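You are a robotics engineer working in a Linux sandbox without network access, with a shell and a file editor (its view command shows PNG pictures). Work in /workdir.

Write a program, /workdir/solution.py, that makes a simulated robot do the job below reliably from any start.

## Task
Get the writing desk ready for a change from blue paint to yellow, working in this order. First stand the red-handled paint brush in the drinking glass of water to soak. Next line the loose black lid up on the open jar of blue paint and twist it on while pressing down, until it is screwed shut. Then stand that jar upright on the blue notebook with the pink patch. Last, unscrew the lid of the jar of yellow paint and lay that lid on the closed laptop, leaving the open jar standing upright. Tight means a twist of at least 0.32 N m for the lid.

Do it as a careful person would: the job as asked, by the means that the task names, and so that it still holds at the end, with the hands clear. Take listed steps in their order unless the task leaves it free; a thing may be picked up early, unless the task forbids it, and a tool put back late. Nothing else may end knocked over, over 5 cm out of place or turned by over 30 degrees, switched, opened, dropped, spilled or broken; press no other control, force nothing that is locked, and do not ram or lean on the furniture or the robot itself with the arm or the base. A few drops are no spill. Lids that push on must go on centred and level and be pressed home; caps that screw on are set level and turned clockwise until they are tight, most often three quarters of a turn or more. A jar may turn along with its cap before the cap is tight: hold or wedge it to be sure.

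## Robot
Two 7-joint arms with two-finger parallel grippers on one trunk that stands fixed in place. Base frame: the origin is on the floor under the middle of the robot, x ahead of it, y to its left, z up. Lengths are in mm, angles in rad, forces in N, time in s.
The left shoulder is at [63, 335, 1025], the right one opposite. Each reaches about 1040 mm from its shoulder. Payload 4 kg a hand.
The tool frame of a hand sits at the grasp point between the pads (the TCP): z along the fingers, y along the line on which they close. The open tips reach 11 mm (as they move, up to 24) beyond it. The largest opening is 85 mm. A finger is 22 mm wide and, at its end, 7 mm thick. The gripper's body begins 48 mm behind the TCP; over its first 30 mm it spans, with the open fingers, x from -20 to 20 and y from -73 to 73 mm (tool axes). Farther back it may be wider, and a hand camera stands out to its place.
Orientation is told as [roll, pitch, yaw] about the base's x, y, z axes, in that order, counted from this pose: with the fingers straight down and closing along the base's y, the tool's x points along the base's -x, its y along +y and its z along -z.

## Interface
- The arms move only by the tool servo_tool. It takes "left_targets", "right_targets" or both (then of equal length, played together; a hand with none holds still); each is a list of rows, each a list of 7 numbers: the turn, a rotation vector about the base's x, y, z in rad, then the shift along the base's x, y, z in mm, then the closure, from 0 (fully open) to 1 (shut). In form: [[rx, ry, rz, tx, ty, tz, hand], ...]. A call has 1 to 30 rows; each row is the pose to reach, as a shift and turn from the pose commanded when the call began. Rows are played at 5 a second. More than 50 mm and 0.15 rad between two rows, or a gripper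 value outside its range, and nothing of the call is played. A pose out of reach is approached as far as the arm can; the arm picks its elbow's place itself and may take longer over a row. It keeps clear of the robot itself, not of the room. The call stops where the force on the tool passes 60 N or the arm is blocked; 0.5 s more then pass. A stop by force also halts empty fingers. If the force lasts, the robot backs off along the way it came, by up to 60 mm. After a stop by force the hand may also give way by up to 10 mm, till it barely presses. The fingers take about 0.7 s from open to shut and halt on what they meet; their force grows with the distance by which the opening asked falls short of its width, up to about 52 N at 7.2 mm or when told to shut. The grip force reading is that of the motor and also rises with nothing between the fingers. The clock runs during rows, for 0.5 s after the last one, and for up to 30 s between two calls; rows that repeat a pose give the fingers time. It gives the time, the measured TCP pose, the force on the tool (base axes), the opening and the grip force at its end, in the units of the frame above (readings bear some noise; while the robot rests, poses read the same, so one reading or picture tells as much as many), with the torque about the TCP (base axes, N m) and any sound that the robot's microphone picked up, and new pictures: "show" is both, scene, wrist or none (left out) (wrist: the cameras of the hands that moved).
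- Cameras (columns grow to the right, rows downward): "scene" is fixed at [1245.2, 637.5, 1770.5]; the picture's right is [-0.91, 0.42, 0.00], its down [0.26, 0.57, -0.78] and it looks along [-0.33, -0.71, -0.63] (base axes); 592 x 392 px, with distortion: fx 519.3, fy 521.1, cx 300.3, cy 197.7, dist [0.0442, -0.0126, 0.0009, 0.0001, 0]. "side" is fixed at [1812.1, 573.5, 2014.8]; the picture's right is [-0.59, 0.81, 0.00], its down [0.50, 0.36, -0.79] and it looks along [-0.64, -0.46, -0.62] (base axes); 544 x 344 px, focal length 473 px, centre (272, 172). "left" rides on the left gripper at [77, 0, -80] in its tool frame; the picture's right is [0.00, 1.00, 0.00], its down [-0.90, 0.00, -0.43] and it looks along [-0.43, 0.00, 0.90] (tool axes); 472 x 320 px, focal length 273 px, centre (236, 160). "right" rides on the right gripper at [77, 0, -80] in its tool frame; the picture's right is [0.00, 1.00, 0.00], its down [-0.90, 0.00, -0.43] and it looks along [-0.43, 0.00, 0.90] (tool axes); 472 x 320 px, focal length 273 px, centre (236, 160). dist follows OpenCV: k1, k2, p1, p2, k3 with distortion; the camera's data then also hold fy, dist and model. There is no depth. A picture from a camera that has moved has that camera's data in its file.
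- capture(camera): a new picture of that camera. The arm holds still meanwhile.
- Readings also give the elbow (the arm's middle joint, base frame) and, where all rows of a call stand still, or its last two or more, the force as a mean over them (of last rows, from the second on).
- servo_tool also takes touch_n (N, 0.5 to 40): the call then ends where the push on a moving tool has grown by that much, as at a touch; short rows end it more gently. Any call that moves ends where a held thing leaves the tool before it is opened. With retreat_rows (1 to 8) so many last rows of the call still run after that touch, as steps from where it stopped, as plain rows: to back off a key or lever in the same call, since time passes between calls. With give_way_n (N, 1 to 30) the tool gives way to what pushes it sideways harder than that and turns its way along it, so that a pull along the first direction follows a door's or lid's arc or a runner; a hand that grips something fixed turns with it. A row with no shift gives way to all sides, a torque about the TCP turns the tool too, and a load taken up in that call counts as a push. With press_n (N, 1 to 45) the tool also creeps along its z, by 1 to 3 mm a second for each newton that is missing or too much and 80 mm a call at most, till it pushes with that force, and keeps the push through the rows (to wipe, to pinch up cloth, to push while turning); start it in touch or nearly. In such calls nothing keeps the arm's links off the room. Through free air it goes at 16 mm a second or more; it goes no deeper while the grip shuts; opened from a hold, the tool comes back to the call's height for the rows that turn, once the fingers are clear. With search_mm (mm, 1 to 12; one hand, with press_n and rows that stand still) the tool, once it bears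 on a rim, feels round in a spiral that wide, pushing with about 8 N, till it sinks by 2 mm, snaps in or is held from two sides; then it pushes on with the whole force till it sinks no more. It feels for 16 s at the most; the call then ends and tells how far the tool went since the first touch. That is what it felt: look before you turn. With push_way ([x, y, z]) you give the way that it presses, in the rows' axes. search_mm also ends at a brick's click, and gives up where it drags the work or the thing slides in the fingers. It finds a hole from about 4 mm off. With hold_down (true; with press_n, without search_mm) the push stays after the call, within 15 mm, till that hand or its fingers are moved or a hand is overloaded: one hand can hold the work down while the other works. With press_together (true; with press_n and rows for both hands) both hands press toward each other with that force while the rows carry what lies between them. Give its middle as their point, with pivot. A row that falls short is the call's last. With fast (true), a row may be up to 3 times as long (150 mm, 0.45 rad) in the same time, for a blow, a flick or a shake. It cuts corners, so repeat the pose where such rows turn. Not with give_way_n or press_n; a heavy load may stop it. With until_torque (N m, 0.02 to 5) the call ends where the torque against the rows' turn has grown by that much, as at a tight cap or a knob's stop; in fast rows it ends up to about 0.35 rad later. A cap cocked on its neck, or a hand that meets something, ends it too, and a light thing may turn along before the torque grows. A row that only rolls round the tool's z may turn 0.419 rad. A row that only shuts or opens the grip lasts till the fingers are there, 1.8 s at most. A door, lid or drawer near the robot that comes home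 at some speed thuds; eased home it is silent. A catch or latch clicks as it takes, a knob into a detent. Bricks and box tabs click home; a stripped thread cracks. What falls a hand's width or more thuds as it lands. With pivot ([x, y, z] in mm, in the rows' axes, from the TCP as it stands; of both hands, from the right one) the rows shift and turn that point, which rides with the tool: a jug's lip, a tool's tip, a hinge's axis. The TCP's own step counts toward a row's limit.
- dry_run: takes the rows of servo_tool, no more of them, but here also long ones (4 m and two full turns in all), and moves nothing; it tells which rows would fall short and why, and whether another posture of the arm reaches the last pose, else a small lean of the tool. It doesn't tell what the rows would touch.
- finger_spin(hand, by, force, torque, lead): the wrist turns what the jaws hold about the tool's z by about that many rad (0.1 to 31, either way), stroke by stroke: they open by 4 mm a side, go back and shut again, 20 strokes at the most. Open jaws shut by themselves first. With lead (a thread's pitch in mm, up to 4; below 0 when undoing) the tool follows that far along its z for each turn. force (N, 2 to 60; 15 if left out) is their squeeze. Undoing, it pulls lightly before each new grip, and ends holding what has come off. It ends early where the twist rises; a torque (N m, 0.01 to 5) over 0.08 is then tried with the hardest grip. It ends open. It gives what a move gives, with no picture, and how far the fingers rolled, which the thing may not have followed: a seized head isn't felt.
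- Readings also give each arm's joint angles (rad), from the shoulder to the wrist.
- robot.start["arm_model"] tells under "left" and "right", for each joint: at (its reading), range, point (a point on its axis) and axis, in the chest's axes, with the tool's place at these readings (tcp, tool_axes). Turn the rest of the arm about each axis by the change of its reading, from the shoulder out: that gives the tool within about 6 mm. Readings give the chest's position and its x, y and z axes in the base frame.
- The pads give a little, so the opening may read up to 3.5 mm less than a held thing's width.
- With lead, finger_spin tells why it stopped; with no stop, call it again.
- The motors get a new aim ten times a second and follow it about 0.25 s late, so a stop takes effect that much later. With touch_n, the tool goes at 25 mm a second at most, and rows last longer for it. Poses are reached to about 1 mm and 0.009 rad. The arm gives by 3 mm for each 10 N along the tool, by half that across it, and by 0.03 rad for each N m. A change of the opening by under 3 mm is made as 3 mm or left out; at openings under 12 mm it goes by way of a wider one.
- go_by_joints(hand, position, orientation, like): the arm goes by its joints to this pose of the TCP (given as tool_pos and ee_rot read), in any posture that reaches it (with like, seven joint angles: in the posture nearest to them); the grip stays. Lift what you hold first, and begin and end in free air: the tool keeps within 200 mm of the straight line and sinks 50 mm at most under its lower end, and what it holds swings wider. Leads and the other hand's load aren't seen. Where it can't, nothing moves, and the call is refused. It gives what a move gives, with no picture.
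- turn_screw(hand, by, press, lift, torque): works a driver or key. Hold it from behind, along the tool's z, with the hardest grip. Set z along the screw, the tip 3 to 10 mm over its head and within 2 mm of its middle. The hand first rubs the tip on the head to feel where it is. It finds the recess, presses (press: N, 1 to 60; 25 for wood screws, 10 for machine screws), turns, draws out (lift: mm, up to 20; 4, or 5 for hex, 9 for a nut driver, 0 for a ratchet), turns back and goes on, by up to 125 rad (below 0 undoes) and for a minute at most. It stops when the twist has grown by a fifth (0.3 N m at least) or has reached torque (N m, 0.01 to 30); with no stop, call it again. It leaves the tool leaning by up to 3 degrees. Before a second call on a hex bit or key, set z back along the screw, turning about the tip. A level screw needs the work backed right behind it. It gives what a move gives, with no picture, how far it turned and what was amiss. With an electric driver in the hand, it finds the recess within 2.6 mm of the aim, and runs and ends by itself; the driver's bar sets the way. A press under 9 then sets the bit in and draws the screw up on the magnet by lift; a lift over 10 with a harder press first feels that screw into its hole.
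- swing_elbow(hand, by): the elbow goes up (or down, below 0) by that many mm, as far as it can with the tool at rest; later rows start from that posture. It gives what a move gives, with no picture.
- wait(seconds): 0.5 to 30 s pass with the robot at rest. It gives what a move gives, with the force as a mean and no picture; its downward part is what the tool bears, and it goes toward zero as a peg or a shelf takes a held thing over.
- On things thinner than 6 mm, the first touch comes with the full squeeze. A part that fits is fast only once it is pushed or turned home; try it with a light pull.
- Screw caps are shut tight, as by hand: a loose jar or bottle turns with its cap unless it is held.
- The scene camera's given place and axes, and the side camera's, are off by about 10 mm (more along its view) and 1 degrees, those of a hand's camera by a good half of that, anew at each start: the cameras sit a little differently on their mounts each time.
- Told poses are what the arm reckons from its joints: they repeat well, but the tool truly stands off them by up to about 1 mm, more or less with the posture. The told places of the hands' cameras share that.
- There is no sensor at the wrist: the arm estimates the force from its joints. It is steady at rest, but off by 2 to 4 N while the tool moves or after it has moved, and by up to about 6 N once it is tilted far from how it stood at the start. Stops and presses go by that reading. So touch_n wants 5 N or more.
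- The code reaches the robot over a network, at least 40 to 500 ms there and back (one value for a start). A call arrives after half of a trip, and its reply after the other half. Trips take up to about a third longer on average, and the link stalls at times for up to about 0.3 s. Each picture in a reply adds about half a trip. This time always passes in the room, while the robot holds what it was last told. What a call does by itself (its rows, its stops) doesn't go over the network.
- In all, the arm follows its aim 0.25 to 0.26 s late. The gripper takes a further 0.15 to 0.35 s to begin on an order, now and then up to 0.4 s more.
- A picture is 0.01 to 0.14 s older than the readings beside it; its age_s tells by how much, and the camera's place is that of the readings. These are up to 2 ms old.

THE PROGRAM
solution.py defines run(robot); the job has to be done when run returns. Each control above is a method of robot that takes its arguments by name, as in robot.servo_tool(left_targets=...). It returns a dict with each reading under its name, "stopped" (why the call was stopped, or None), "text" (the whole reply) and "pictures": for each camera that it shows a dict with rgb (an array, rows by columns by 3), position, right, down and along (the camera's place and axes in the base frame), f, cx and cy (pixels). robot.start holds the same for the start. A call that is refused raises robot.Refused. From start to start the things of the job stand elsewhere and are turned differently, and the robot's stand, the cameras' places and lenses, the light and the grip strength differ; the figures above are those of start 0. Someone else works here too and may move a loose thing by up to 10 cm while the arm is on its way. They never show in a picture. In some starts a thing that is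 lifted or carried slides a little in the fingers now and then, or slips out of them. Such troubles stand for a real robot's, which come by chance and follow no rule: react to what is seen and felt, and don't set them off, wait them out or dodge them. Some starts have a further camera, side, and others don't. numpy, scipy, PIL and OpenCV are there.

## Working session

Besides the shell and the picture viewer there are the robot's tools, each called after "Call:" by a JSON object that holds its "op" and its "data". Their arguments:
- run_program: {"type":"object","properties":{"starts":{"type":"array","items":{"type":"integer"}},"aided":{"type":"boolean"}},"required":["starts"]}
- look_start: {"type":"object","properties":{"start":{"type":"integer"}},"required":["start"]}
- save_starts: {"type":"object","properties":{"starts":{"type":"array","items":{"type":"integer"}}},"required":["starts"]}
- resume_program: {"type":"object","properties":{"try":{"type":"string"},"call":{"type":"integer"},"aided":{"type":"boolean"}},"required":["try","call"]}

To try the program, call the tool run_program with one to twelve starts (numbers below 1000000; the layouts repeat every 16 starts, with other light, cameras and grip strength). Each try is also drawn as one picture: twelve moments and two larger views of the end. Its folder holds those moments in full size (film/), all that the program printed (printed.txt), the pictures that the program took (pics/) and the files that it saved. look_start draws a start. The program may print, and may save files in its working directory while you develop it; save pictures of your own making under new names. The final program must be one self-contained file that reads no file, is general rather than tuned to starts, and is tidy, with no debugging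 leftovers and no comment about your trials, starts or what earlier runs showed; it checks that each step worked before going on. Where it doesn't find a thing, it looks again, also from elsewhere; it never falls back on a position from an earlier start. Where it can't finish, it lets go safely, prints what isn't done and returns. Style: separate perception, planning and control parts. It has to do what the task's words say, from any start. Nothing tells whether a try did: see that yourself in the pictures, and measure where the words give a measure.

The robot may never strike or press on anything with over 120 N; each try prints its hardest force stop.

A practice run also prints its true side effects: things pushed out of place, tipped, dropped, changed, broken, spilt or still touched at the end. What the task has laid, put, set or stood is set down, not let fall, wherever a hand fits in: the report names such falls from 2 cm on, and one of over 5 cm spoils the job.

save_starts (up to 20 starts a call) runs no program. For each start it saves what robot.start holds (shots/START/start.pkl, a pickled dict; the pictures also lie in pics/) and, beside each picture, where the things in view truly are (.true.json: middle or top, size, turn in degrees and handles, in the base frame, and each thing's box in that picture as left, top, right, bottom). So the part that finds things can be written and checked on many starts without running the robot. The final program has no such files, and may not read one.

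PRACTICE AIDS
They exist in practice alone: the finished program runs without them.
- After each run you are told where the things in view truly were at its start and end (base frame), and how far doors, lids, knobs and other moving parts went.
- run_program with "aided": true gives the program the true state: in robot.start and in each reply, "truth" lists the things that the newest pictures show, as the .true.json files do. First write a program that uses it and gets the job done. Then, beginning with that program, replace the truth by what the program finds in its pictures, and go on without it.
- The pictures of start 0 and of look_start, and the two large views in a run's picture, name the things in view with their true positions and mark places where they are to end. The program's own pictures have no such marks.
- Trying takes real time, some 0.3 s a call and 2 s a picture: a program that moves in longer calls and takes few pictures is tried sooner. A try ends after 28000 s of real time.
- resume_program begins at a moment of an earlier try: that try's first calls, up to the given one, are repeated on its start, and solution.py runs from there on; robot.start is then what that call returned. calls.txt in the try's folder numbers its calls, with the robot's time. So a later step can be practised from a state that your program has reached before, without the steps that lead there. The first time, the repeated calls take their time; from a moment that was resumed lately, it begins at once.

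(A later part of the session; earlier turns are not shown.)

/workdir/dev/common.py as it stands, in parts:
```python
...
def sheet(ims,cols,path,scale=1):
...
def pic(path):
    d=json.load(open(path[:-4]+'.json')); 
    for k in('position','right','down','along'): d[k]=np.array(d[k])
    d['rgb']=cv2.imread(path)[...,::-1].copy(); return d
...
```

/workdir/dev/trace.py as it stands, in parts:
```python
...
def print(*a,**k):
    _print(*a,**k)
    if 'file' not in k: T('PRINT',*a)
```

```bash
cd /workdir; cat > dev/tr.sh <<'E'
#!/bin/bash
# tr.sh RUN FROM TO : compact trace without truth lines
grep -v "^      truth" /workdir/runs/$1*/trace.txt | sed -n "${2:-1},${3:-999}p" | sed -e 's/work\///; s/soak_brush/SB/; s/close_blue_jar/CB/; s/open_yellow_jar/OY/; s/shelve_blue_jar/SH/; s/find_station\/fetched\///; s/stopped in row/@/; s/ (right hand)//; s/ (left hand)//; s/the force on the tool changed by as much as was asked.*/TOUCH/; s/the torque grew by the amount asked.*/TORQUE/' | if [ -z "$Q" ]; then sed -e 's/ q \[[^]]*\]//'; else cat; fi | cut -c1-${W:-230}
E
chmod +x dev/tr.sh; Q=1 dev/tr.sh 014_start15 1 75; grep "truth paint brush" runs/014_start15/trace.txt | uniq
```

```text
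1 2.0 get_ready/move R 6  [429.9 -369.3 1080.1] h-179.9 t-0.0 w85.2 F [-3 -2 1] Tz [-0.02] oTz [-0.01] q [0.3 0.1 0.5 1.6 -0.1 1.4 -2.9] 
2 get_ready/look right
3 5.6 get_ready/move R 11  [429.6 -370.5 1079.6] h-105.1 t-0.1 w85.2 F [-1 0 0] Tz [-0.08] oTz [0.00] q [0.2 0.1 0.4 1.6 -0.1 1.4 -1.6] 
4 8.5 get_ready/move R 11  [430.2 -369.8 1080.7] h-30.0 t-0.1 w85.2 F [-1 -0 3] Tz [-0.14] oTz [0.02] q [0.1 0.1 0.3 1.6 -0.0 1.4 -0.4] 
5 17.4 get_ready/jump L 0  [630.2 -17.8 1029.7] h120.2 t-55.1 w85.2 F [-0 0 0] Tz [-0.15] oTz [-0.09] q [1.0 0.7 1.1 1.7 1.4 -1.2 1.8] 
6 18.3 get_ready/jump/move L 1  [629.3 -17.6 1030.0] h119.8 t-54.8 w85.2 F [-0 1 0] Tz [-0.21] oTz [-0.08] q [0.9 0.7 1.1 1.7 1.4 -1.2 1.8] 
7 20.0 get_ready/move L 4  [565.9 -80.8 1060.5] h145.3 t-45.2 w85.2 F [1 0 -1] Tz [-0.03] oTz [-0.07] q [1.6 0.7 1.5 1.7 1.8 -0.8 0.9] 
8 get_ready/look left
9 21.8 get_ready/move L 4  [630.0 -18.1 1099.6] h124.7 t-34.7 w85.2 F [-0 0 -1] Tz [0.01] oTz [-0.06] q [1.0 0.7 1.2 1.2 1.9 -1.3 1.1] 
10 get_ready/look left
11 23.6 get_ready/move L 4  [679.4 31.5 1050.7] h110.0 t-50.3 w85.2 F [-0 1 -0] Tz [-0.08] oTz [-0.01] q [0.6 0.8 1.0 1.3 1.6 -1.4 1.7] 
12 get_ready/look left
13 25.1 get_ready/move L 3  [630.0 -16.7 1030.1] h120.4 t-54.9 w85.2 F [-0 1 0] Tz [-0.13] oTz [0.00] q [0.9 0.7 1.0 1.7 1.4 -1.1 1.8] 
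14 get_ready/look left
   > calibrate [-2.6 4.2 8.2 -5.4 6.1 -3.5] 0.3s
15 26.8 survey/open_to R 2  [430.3 -369.9 1080.8] h-30.2 t-0.1 w85.2 F [-2 -1 2] Tz [-0.02] oTz [-0.24] q [0.1 0.1 0.3 1.6 -0.0 1.4 -0.4] 
16 28.5 survey/travel/move R 5  [526.7 -464.6 1055.5] h-9.8 t25.1 w85.2 F [-1 0 2] Tz [-0.10] oTz [-0.26] q [-0.1 0.1 0.3 1.8 -0.2 0.8 0.3] 
17 survey/look right
18 31.9 survey/travel/move R 7  [666.3 -267.6 1045.6] h-44.7 t45.3 w85.2 F [-1 1 1] Tz [-0.06] oTz [-0.22] q [1.0 0.7 1.0 1.5 0.2 0.8 -1.1] 
19 survey/look right
20 36.2 survey/travel/move R 13  [774.8 -390.8 1056.1] h39.6 t24.7 w85.2 F [-1 -1 2] Tz [-0.10] oTz [-0.25] q [-0.3 0.9 -0.3 0.6 -0.1 1.4 0.8] 
21 survey/look right
22 38.3 survey/travel/move R 5  [799.9 -258.2 1056.2] h10.1 t35.0 w85.2 F [0 0 1] Tz [-0.16] oTz [-0.22] q [0.0 0.7 -0.1 1.1 -0.0 0.8 0.1] 
23 survey/look right
24 40.7 survey/travel/move R 3  [870.2 -191.0 1080.9] h15.0 t52.1 w85.2 F [-2 0 2] Tz [-0.24] oTz [-0.25] q [0.1 0.7 -0.1 1.1 -0.1 0.4 0.2] 
25 survey/look right
   > calibrate [-2.9 -5.5 7.8 1.1 1.0 6.5] 0.5s
   > find_things {'yellow_jar'} glass [829.8 -444.5 761.0] blue_jar [752.6 -315.3 761.0] yellow_jar [820.6 -197.6 761.0] lid [650.5 -352.1 761.0] brush [503.2 -494.2 776.2][0.71 -0.70 0.00] nb [576.2 -503.5 772.0] lap [1061.1 -291
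   > plan_carry blue_jar jar_grip h-10 t0 lift16 to [723.1 -285.4 761.0] 6.5s
26 56.4 SB/carry/take/open_to R 2  [870.2 -190.8 1080.9] h14.9 t52.1 w78.4 F [-2 0 2] Tz [-0.25] oTz [-0.23] q [0.1 0.7 -0.1 1.1 -0.1 0.4 0.2] 
27 59.6 SB/carry/take/travel/move R 9  [752.6 -314.4 887.0] h-9.7 t0.3 w78.0 F [0 0 3] Tz [0.09] oTz [-0.15] q [0.0 1.1 0.1 0.5 -0.1 1.5 -0.2] 
28 SB/carry/take/look_again/look right
   > find_again blue_jar [752.7 -315.2 761.0] 0.0s
29 62.4 SB/carry/take/move R 9  [752.9 -315.1 798.0] h-9.7 t-0.3 w78.4 F [-3 1 2] Tz [0.09] oTz [-0.16] q [0.0 1.2 0.1 0.6 -0.1 1.3 -0.2] 
30 64.4 SB/carry/take/grasp/open_to R 2  [752.8 -315.4 797.8] h-10.1 t-0.3 w59.2 F [-3 1 1] Tz [0.13] oTz [-0.21] q [0.0 1.2 0.1 0.6 -0.1 1.3 -0.2] 
31 67.1 SB/carry/move R 10  [722.9 -285.0 814.2] h-9.8 t0.0 w59.2 F [-1 -3 -0] Tz [0.08] oTz [-0.19] q [0.1 1.1 0.1 0.8 -0.1 1.2 -0.2] 
32 70.7 SB/carry/touch_down/creep R 16 {'touch_n': 6.0} [723.3 -285.1 798.4] h-9.8 t0.0 w59.2 F [-2 -0 2] Tz [0.10] oTz [-0.15] q [0.1 1.1 0.1 0.9 -0.1 1.2 -0.2] @ 14: TOUCH
33 72.2 SB/carry/release/open_to R 2  [723.3 -285.1 798.5] h-9.8 t0.0 w78.8 F [-2 -0 2] Tz [0.10] oTz [-0.16] q [0.1 1.1 0.1 0.9 -0.1 1.2 -0.2] 
34 74.5 SB/carry/release/move R 8  [722.8 -285.0 888.5] h-9.8 t0.0 w78.8 F [-3 1 1] Tz [0.00] oTz [-0.18] q [0.1 1.0 0.1 0.7 -0.1 1.4 -0.2] 
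35 76.3 SB/take_brush/open_to R 2  [722.9 -284.9 888.5] h-9.8 t0.0 w26.4 F [-3 1 1] Tz [0.00] oTz [-0.16] q [0.1 1.0 0.1 0.7 -0.1 1.4 -0.2] 
36 78.8 SB/take_brush/travel/move R 9  [541.9 -532.7 887.5] h-44.8 t0.3 w26.4 F [-1 0 2] Tz [-0.03] oTz [-0.19] q [-0.3 0.6 0.2 1.5 -0.2 1.0 -0.3] 
37 SB/take_brush/look right
   > find_brush_again [502.5 -493.4 776.2][0.71 -0.71 0.00] 0.1s
38 81.5 SB/take_brush/move R 8  [541.6 -532.6 809.2] h-45.2 t-0.2 w26.4 F [-1 -1 2] Tz [0.07] oTz [-0.18] q [-0.3 0.8 0.2 1.5 -0.2 0.9 -0.2] 
39 82.8 SB/take_brush/move R 3  [541.4 -532.8 797.2] h-45.2 t-0.4 w26.4 F [-1 0 2] Tz [0.07] oTz [-0.21] q [-0.3 0.8 0.2 1.6 -0.2 0.8 -0.2] 
40 84.5 SB/take_brush/grasp/open_to R 2  [541.2 -532.6 798.1] h-45.2 t-0.3 w8.4 F [-2 1 1] Tz [0.04] oTz [-0.18] q [-0.3 0.8 0.2 1.6 -0.2 0.8 -0.2] 
41 86.2 SB/take_brush/move R 5  [541.8 -531.8 857.3] h-44.7 t0.2 w8.4 F [-1 -1 0] Tz [-0.03] oTz [-0.17] q [-0.3 0.7 0.2 1.5 -0.2 1.0 -0.3] 
42 90.1 SB/hover_over_glass/travel/move R 12  [683.6 -406.8 1086.9] h-15.1 t75.1 w8.4 F [-3 -2 1] Tz [0.29] oTz [-0.21] q [0.8 0.5 1.1 2.2 0.1 -0.6 -0.6] 
43 SB/hover_over_glass/look right
44 SB/hover_over_glass/look left
   > find_again glass [810.4 -407.8 761.0] 0.1s
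45 92.4 SB/hover_over_glass/travel/move R 5  [830.2 -412.8 1087.0] h-15.1 t75.0 w8.4 F [-2 -1 1] Tz [0.16] oTz [-0.20] q [0.5 0.7 0.9 1.7 0.2 -0.4 -0.7] 
46 SB/hover_over_glass/look left
   > find_held_brush [-167.5 0.0 26.8][1.00 0.00 -0.00] expected [-175.0 0.0 21.3] 0.7s
   > find_again glass [813.9 -399.8 761.0] 0.0s
47 94.8 SB/move R 3  [821.0 -415.4 1082.4] h-34.7 t74.7 w8.4 F [-2 -0 1] Tz [-0.05] oTz [-0.22] q [0.8 1.0 1.3 1.5 -0.2 0.0 -0.8] 
48 101.3 SB R 29 {'touch_n': 7} [820.5 -414.7 941.3] h-35.0 t74.9 w8.4 F [-3 2 5] Tz [0.22] oTz [-0.23] q [0.8 1.3 1.2 1.6 -0.3 -0.1 -0.9] 
49 102.8 SB/release/open_to R 2  [820.5 -414.7 941.3] h-35.1 t74.8 w26.0 F [-2 -1 3] Tz [0.32] oTz [-0.24] q [0.8 1.3 1.2 1.6 -0.3 -0.1 -0.9]  heard: thud
50 105.1 SB/release/move R 8  [749.5 -364.4 965.2] h-35.1 t75.0 w26.0 F [-0 -2 3] Tz [0.07] oTz [-0.21] q [1.0 1.2 1.3 1.8 -0.4 -0.1 -0.9] 
51 107.7 survey/open_to R 2  [749.8 -364.1 965.1] h-35.1 t75.0 w85.2 F [-1 -2 3] Tz [0.16] oTz [-0.24] q [1.0 1.2 1.3 1.8 -0.4 -0.1 -0.9] 
52 110.6 survey/unwind_wrist/travel/move R 11  [430.1 -370.2 1079.8] h-29.8 t0.0 w85.2 F [-1 1 -1] Tz [-0.06] oTz [-0.33] q [0.7 0.2 1.0 1.6 -0.2 1.4 -0.2] 
53 113.1 survey/unwind_wrist/jump R 0  [430.5 -369.9 1079.7] h-29.9 t-0.1 w85.2 F [-1 0 -1] Tz [0.10] oTz [-0.18] q [0.2 0.1 0.4 1.6 -0.1 1.4 -0.3] 
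54 114.0 survey/unwind_wrist/jump/move R 1  [429.4 -369.4 1080.9] h-29.9 t-0.1 w85.2 F [-1 0 -1] Tz [0.00] oTz [-0.17] q [0.2 0.1 0.4 1.6 -0.1 1.4 -0.3] 
55 115.7 survey/travel/move R 5  [528.4 -467.8 1056.0] h-10.0 t25.0 w85.2 F [-2 2 0] Tz [-0.26] oTz [-0.16] q [0.0 0.1 0.4 1.8 -0.2 0.8 0.3] 
56 survey/look right
57 118.6 survey/travel/move R 7  [668.0 -268.8 1045.1] h-45.3 t45.3 w85.2 F [1 0 1] Tz [-0.22] oTz [-0.13] q [1.0 0.7 1.0 1.5 0.1 0.8 -1.1] 
58 survey/look right
59 122.2 survey/travel/move R 13  [777.0 -396.1 1056.7] h40.1 t24.9 w85.2 F [-3 1 2] Tz [-0.19] oTz [-0.26] q [-0.3 0.9 -0.2 0.5 -0.1 1.4 0.9] 
60 survey/look right
61 124.9 survey/travel/move R 5  [802.6 -263.6 1054.8] h10.0 t35.2 w85.2 F [-1 1 0] Tz [-0.24] oTz [-0.26] q [0.1 0.7 -0.0 1.1 -0.1 0.8 0.1] 
62 survey/look right
63 126.5 survey/travel/move R 3  [872.9 -193.7 1080.4] h14.8 t51.7 w85.2 F [-2 -0 3] Tz [-0.36] oTz [-0.29] q [0.1 0.7 -0.1 1.1 -0.1 0.5 0.2] 
64 survey/look right
   > find_things {'yellow_jar'} glass [838.3 -457.6 761.0] blue_jar [723.9 -284.3 761.0] yellow_jar [820.5 -197.7 761.0] lid [650.6 -352.2 761.0] brush [870.4 -394.8 765.2][0.74 -0.68 0.00] nb [576.5 -503.8 772.0] lap [1060.7 -291
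65 139.8 SB/take_brush/open_to R 2  [872.8 -193.6 1080.3] h14.8 t51.8 w26.0 F [-3 0 3] Tz [-0.33] oTz [-0.29] q [0.1 0.7 -0.1 1.1 -0.1 0.4 0.2] 
      truth paint brush [504.0, -497.0, 776.0] -135.0 90
      truth paint brush [692.0, -408.0, 1032.0] -107.0 165
      truth paint brush [692.0, -409.0, 1032.0] -107.0 165
      truth paint brush [838.0, -415.0, 1032.0] -106.0 165
      truth paint brush [871.0, -396.0, 765.0] -133.0 90
```

View /workdir/runs/014_start15/film.png

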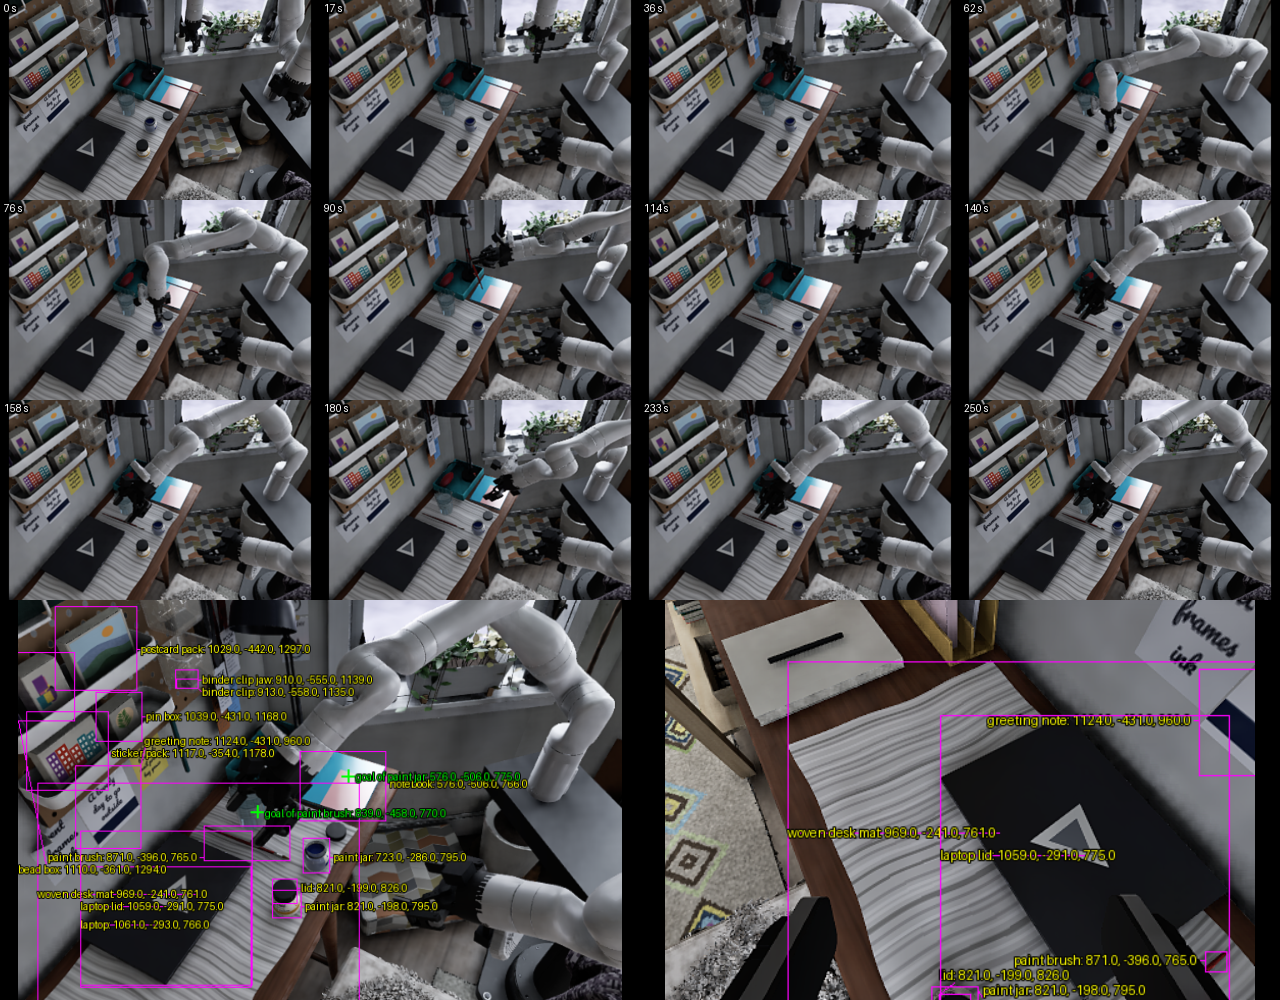

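```bash
cd /workdir/dev; ls ../runs/014_start15/pics/*.png | sed -n 14,22p; cd ../runs/014_start15/pics; python3 - <<'E'
import sys; sys.path.insert(0,'/workdir/dev')
from common import *
fs=sorted(glob.glob('*.png')); fs=[f for f in fs if not f.startswith('000')]
sheet([pic(f)['rgb'] for f in fs[11:15]],2,'/workdir/view/a.png',1.5); print(fs[11:15])
E
cd /workdir; Q=1 dev/tr.sh 014_start7 26 42
```

```text
../runs/014_start15/pics/030_right.png
../runs/014_start15/pics/034_right.png
../runs/014_start15/pics/046_right.png
../runs/014_start15/pics/054_right.png
../runs/014_start15/pics/055_left.png
../runs/014_start15/pics/057_left.png
../runs/014_start15/pics/070_right.png
../runs/014_start15/pics/072_right.png
../runs/014_start15/pics/075_right.png
['046_right.png', '054_right.png', '055_left.png', '057_left.png']
25 survey/look right
   > calibrate [2.6 1.1 4.4 -2.1 -4.9 -7.7] 0.7s
   > find_things {'yellow_jar'} glass [717.5 -435.1 761.0] blue_jar [653.2 -309.4 761.0] yellow_jar [786.0 -232.6 761.0] lid [616.1 -387.7 761.0] brush [468.1 -531.6 776.2][0.70 -0.71 0.00] nb [543.1 -540.7 772.0] lap [998.2 -317.
26 53.6 SB/take_brush/open_to R 2  [826.1 -226.8 1081.2] h15.0 t51.8 w25.9 F [0 1 3] Tz [-0.35] oTz [-0.23] q [-0.1 0.6 -0.4 1.3 0.2 0.4 0.1] 
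PRINT While trying to stand the brush in the glass: there is no free way for the right hand.
27 56.3 survey/open_to R 2  [826.0 -226.7 1081.2] h15.0 t51.8 w85.3 F [0 1 3] Tz [-0.35] oTz [-0.23] q [-0.1 0.6 -0.4 1.3 0.2 0.4 0.1] 
28 59.8 survey/travel/move R 13  [492.4 -503.4 1056.1] h-10.1 t25.4 w85.3 F [1 2 1] Tz [-0.20] oTz [-0.04] q [-0.7 0.1 -0.3 1.8 -0.1 0.8 0.3] 
29 survey/look right
30 63.0 survey/travel/move R 7  [633.2 -304.0 1046.6] h-45.2 t44.7 w85.3 F [-1 -1 -2] Tz [0.26] oTz [-0.18] q [0.7 0.4 0.4 1.6 0.7 0.9 -1.5] 
31 survey/look right
32 66.7 survey/travel/move R 13  [740.0 -430.6 1054.5] h40.2 t25.1 w85.3 F [-0 1 3] Tz [-0.17] oTz [-0.27] q [-0.6 0.9 -0.8 0.7 0.3 1.4 0.8] 
33 survey/look right
34 68.7 survey/travel/move R 5  [767.7 -297.6 1056.6] h9.8 t35.1 w85.3 F [1 1 1] Tz [-0.20] oTz [-0.33] q [-0.3 0.6 -0.5 1.2 0.3 0.8 -0.1] 
35 survey/look right
36 70.6 survey/travel/move R 3  [834.4 -227.4 1081.5] h15.0 t51.7 w85.3 F [-1 1 2] Tz [-0.18] oTz [-0.40] q [-0.2 0.7 -0.5 1.3 0.4 0.4 -0.1] 
37 survey/look right
   > find_things {'yellow_jar'} glass [719.0 -434.8 761.0] blue_jar [653.1 -309.3 761.0] yellow_jar [785.7 -232.6 761.0] lid [616.0 -387.8 761.0] brush [467.8 -531.3 776.2][0.71 -0.71 0.00] nb [542.8 -541.0 772.0] lap [998.6 -317.
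```

View /workdir/view/a.png

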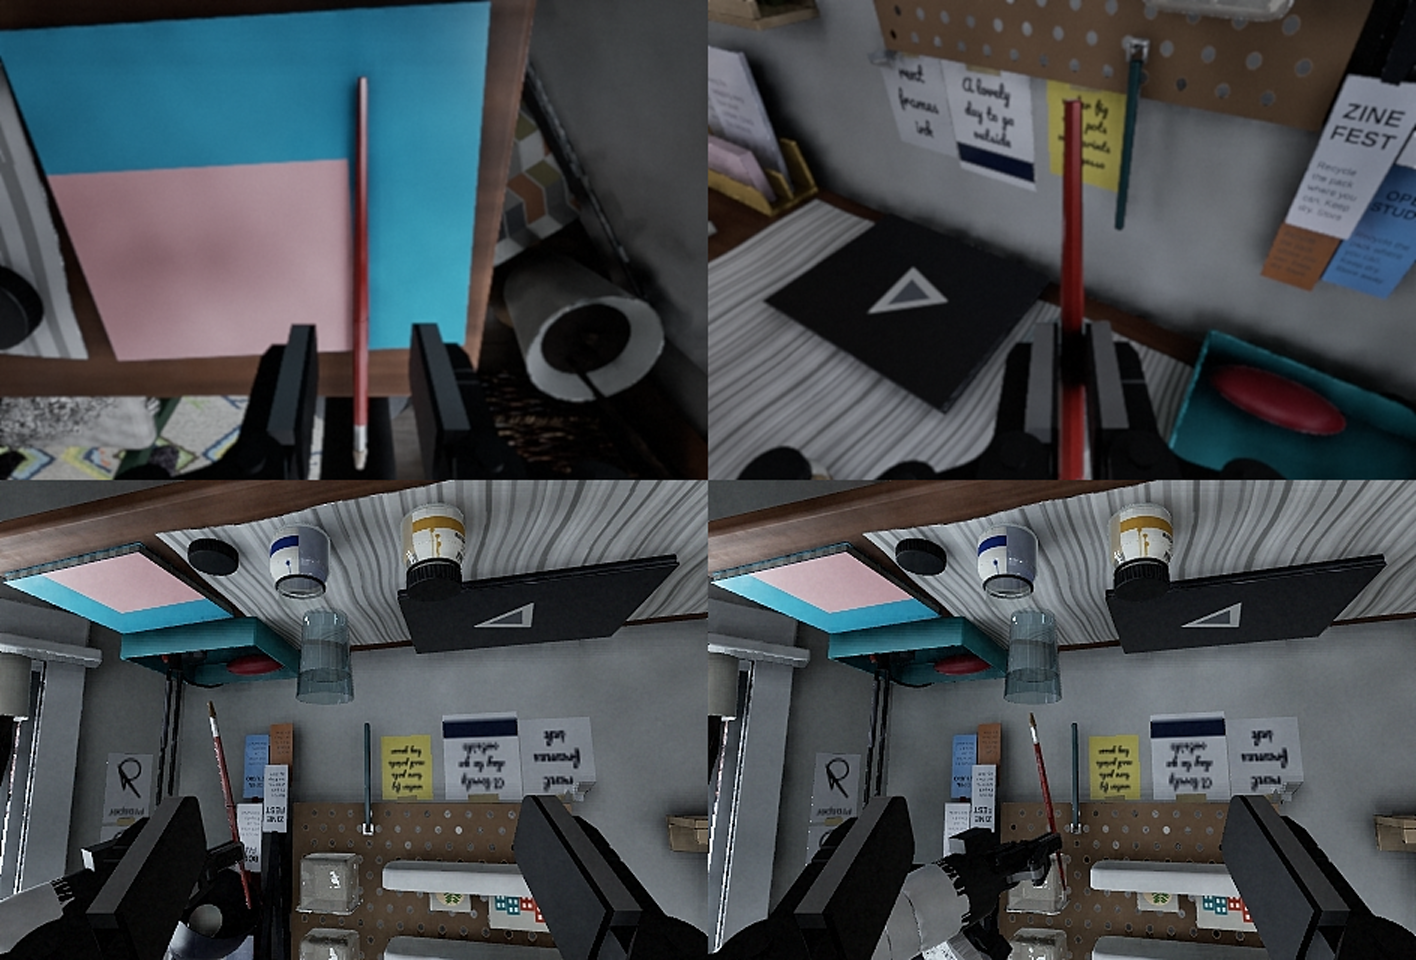

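```bash
cd /workdir; ls dev dev/src runs; wc -l dev/src/*
```

```text
dev:
X.pkl
_sol.py
build.sh
common.py
ds.py
e1.py
e2.py
e3.py
e4.py
e5.py
e6.py
e7.py
explib.py
he.py
ik.py
lay.py
lib.py
ov.py
sh.py
src
t1.py
t2.py
t3.py
t4.py
t5.py
t6.py
t7.py
t8.py
tr.sh
trace.py
x1.py
x2.py

dev/src:
p1_geometry.py
p2_perception.py
p3_planning.py
p4_control.py
p5_skills.py
p6_job.py

runs:
002_start0
003_start0
004_start5
005_start7
006_start7
007_start7
008_start0
009_start9
010_start112
010_start131
010_start150
010_start167
010_start186
010_start204
010_start221
010_start239
011_start9
012_start0
012_start5
013_start0
014_start15
014_start7
  223 dev/src/p1_geometry.py
  391 dev/src/p2_perception.py
  385 dev/src/p3_planning.py
  135 dev/src/p4_control.py
  246 dev/src/p5_skills.py
  136 dev/src/p6_job.py
 1516 total
```

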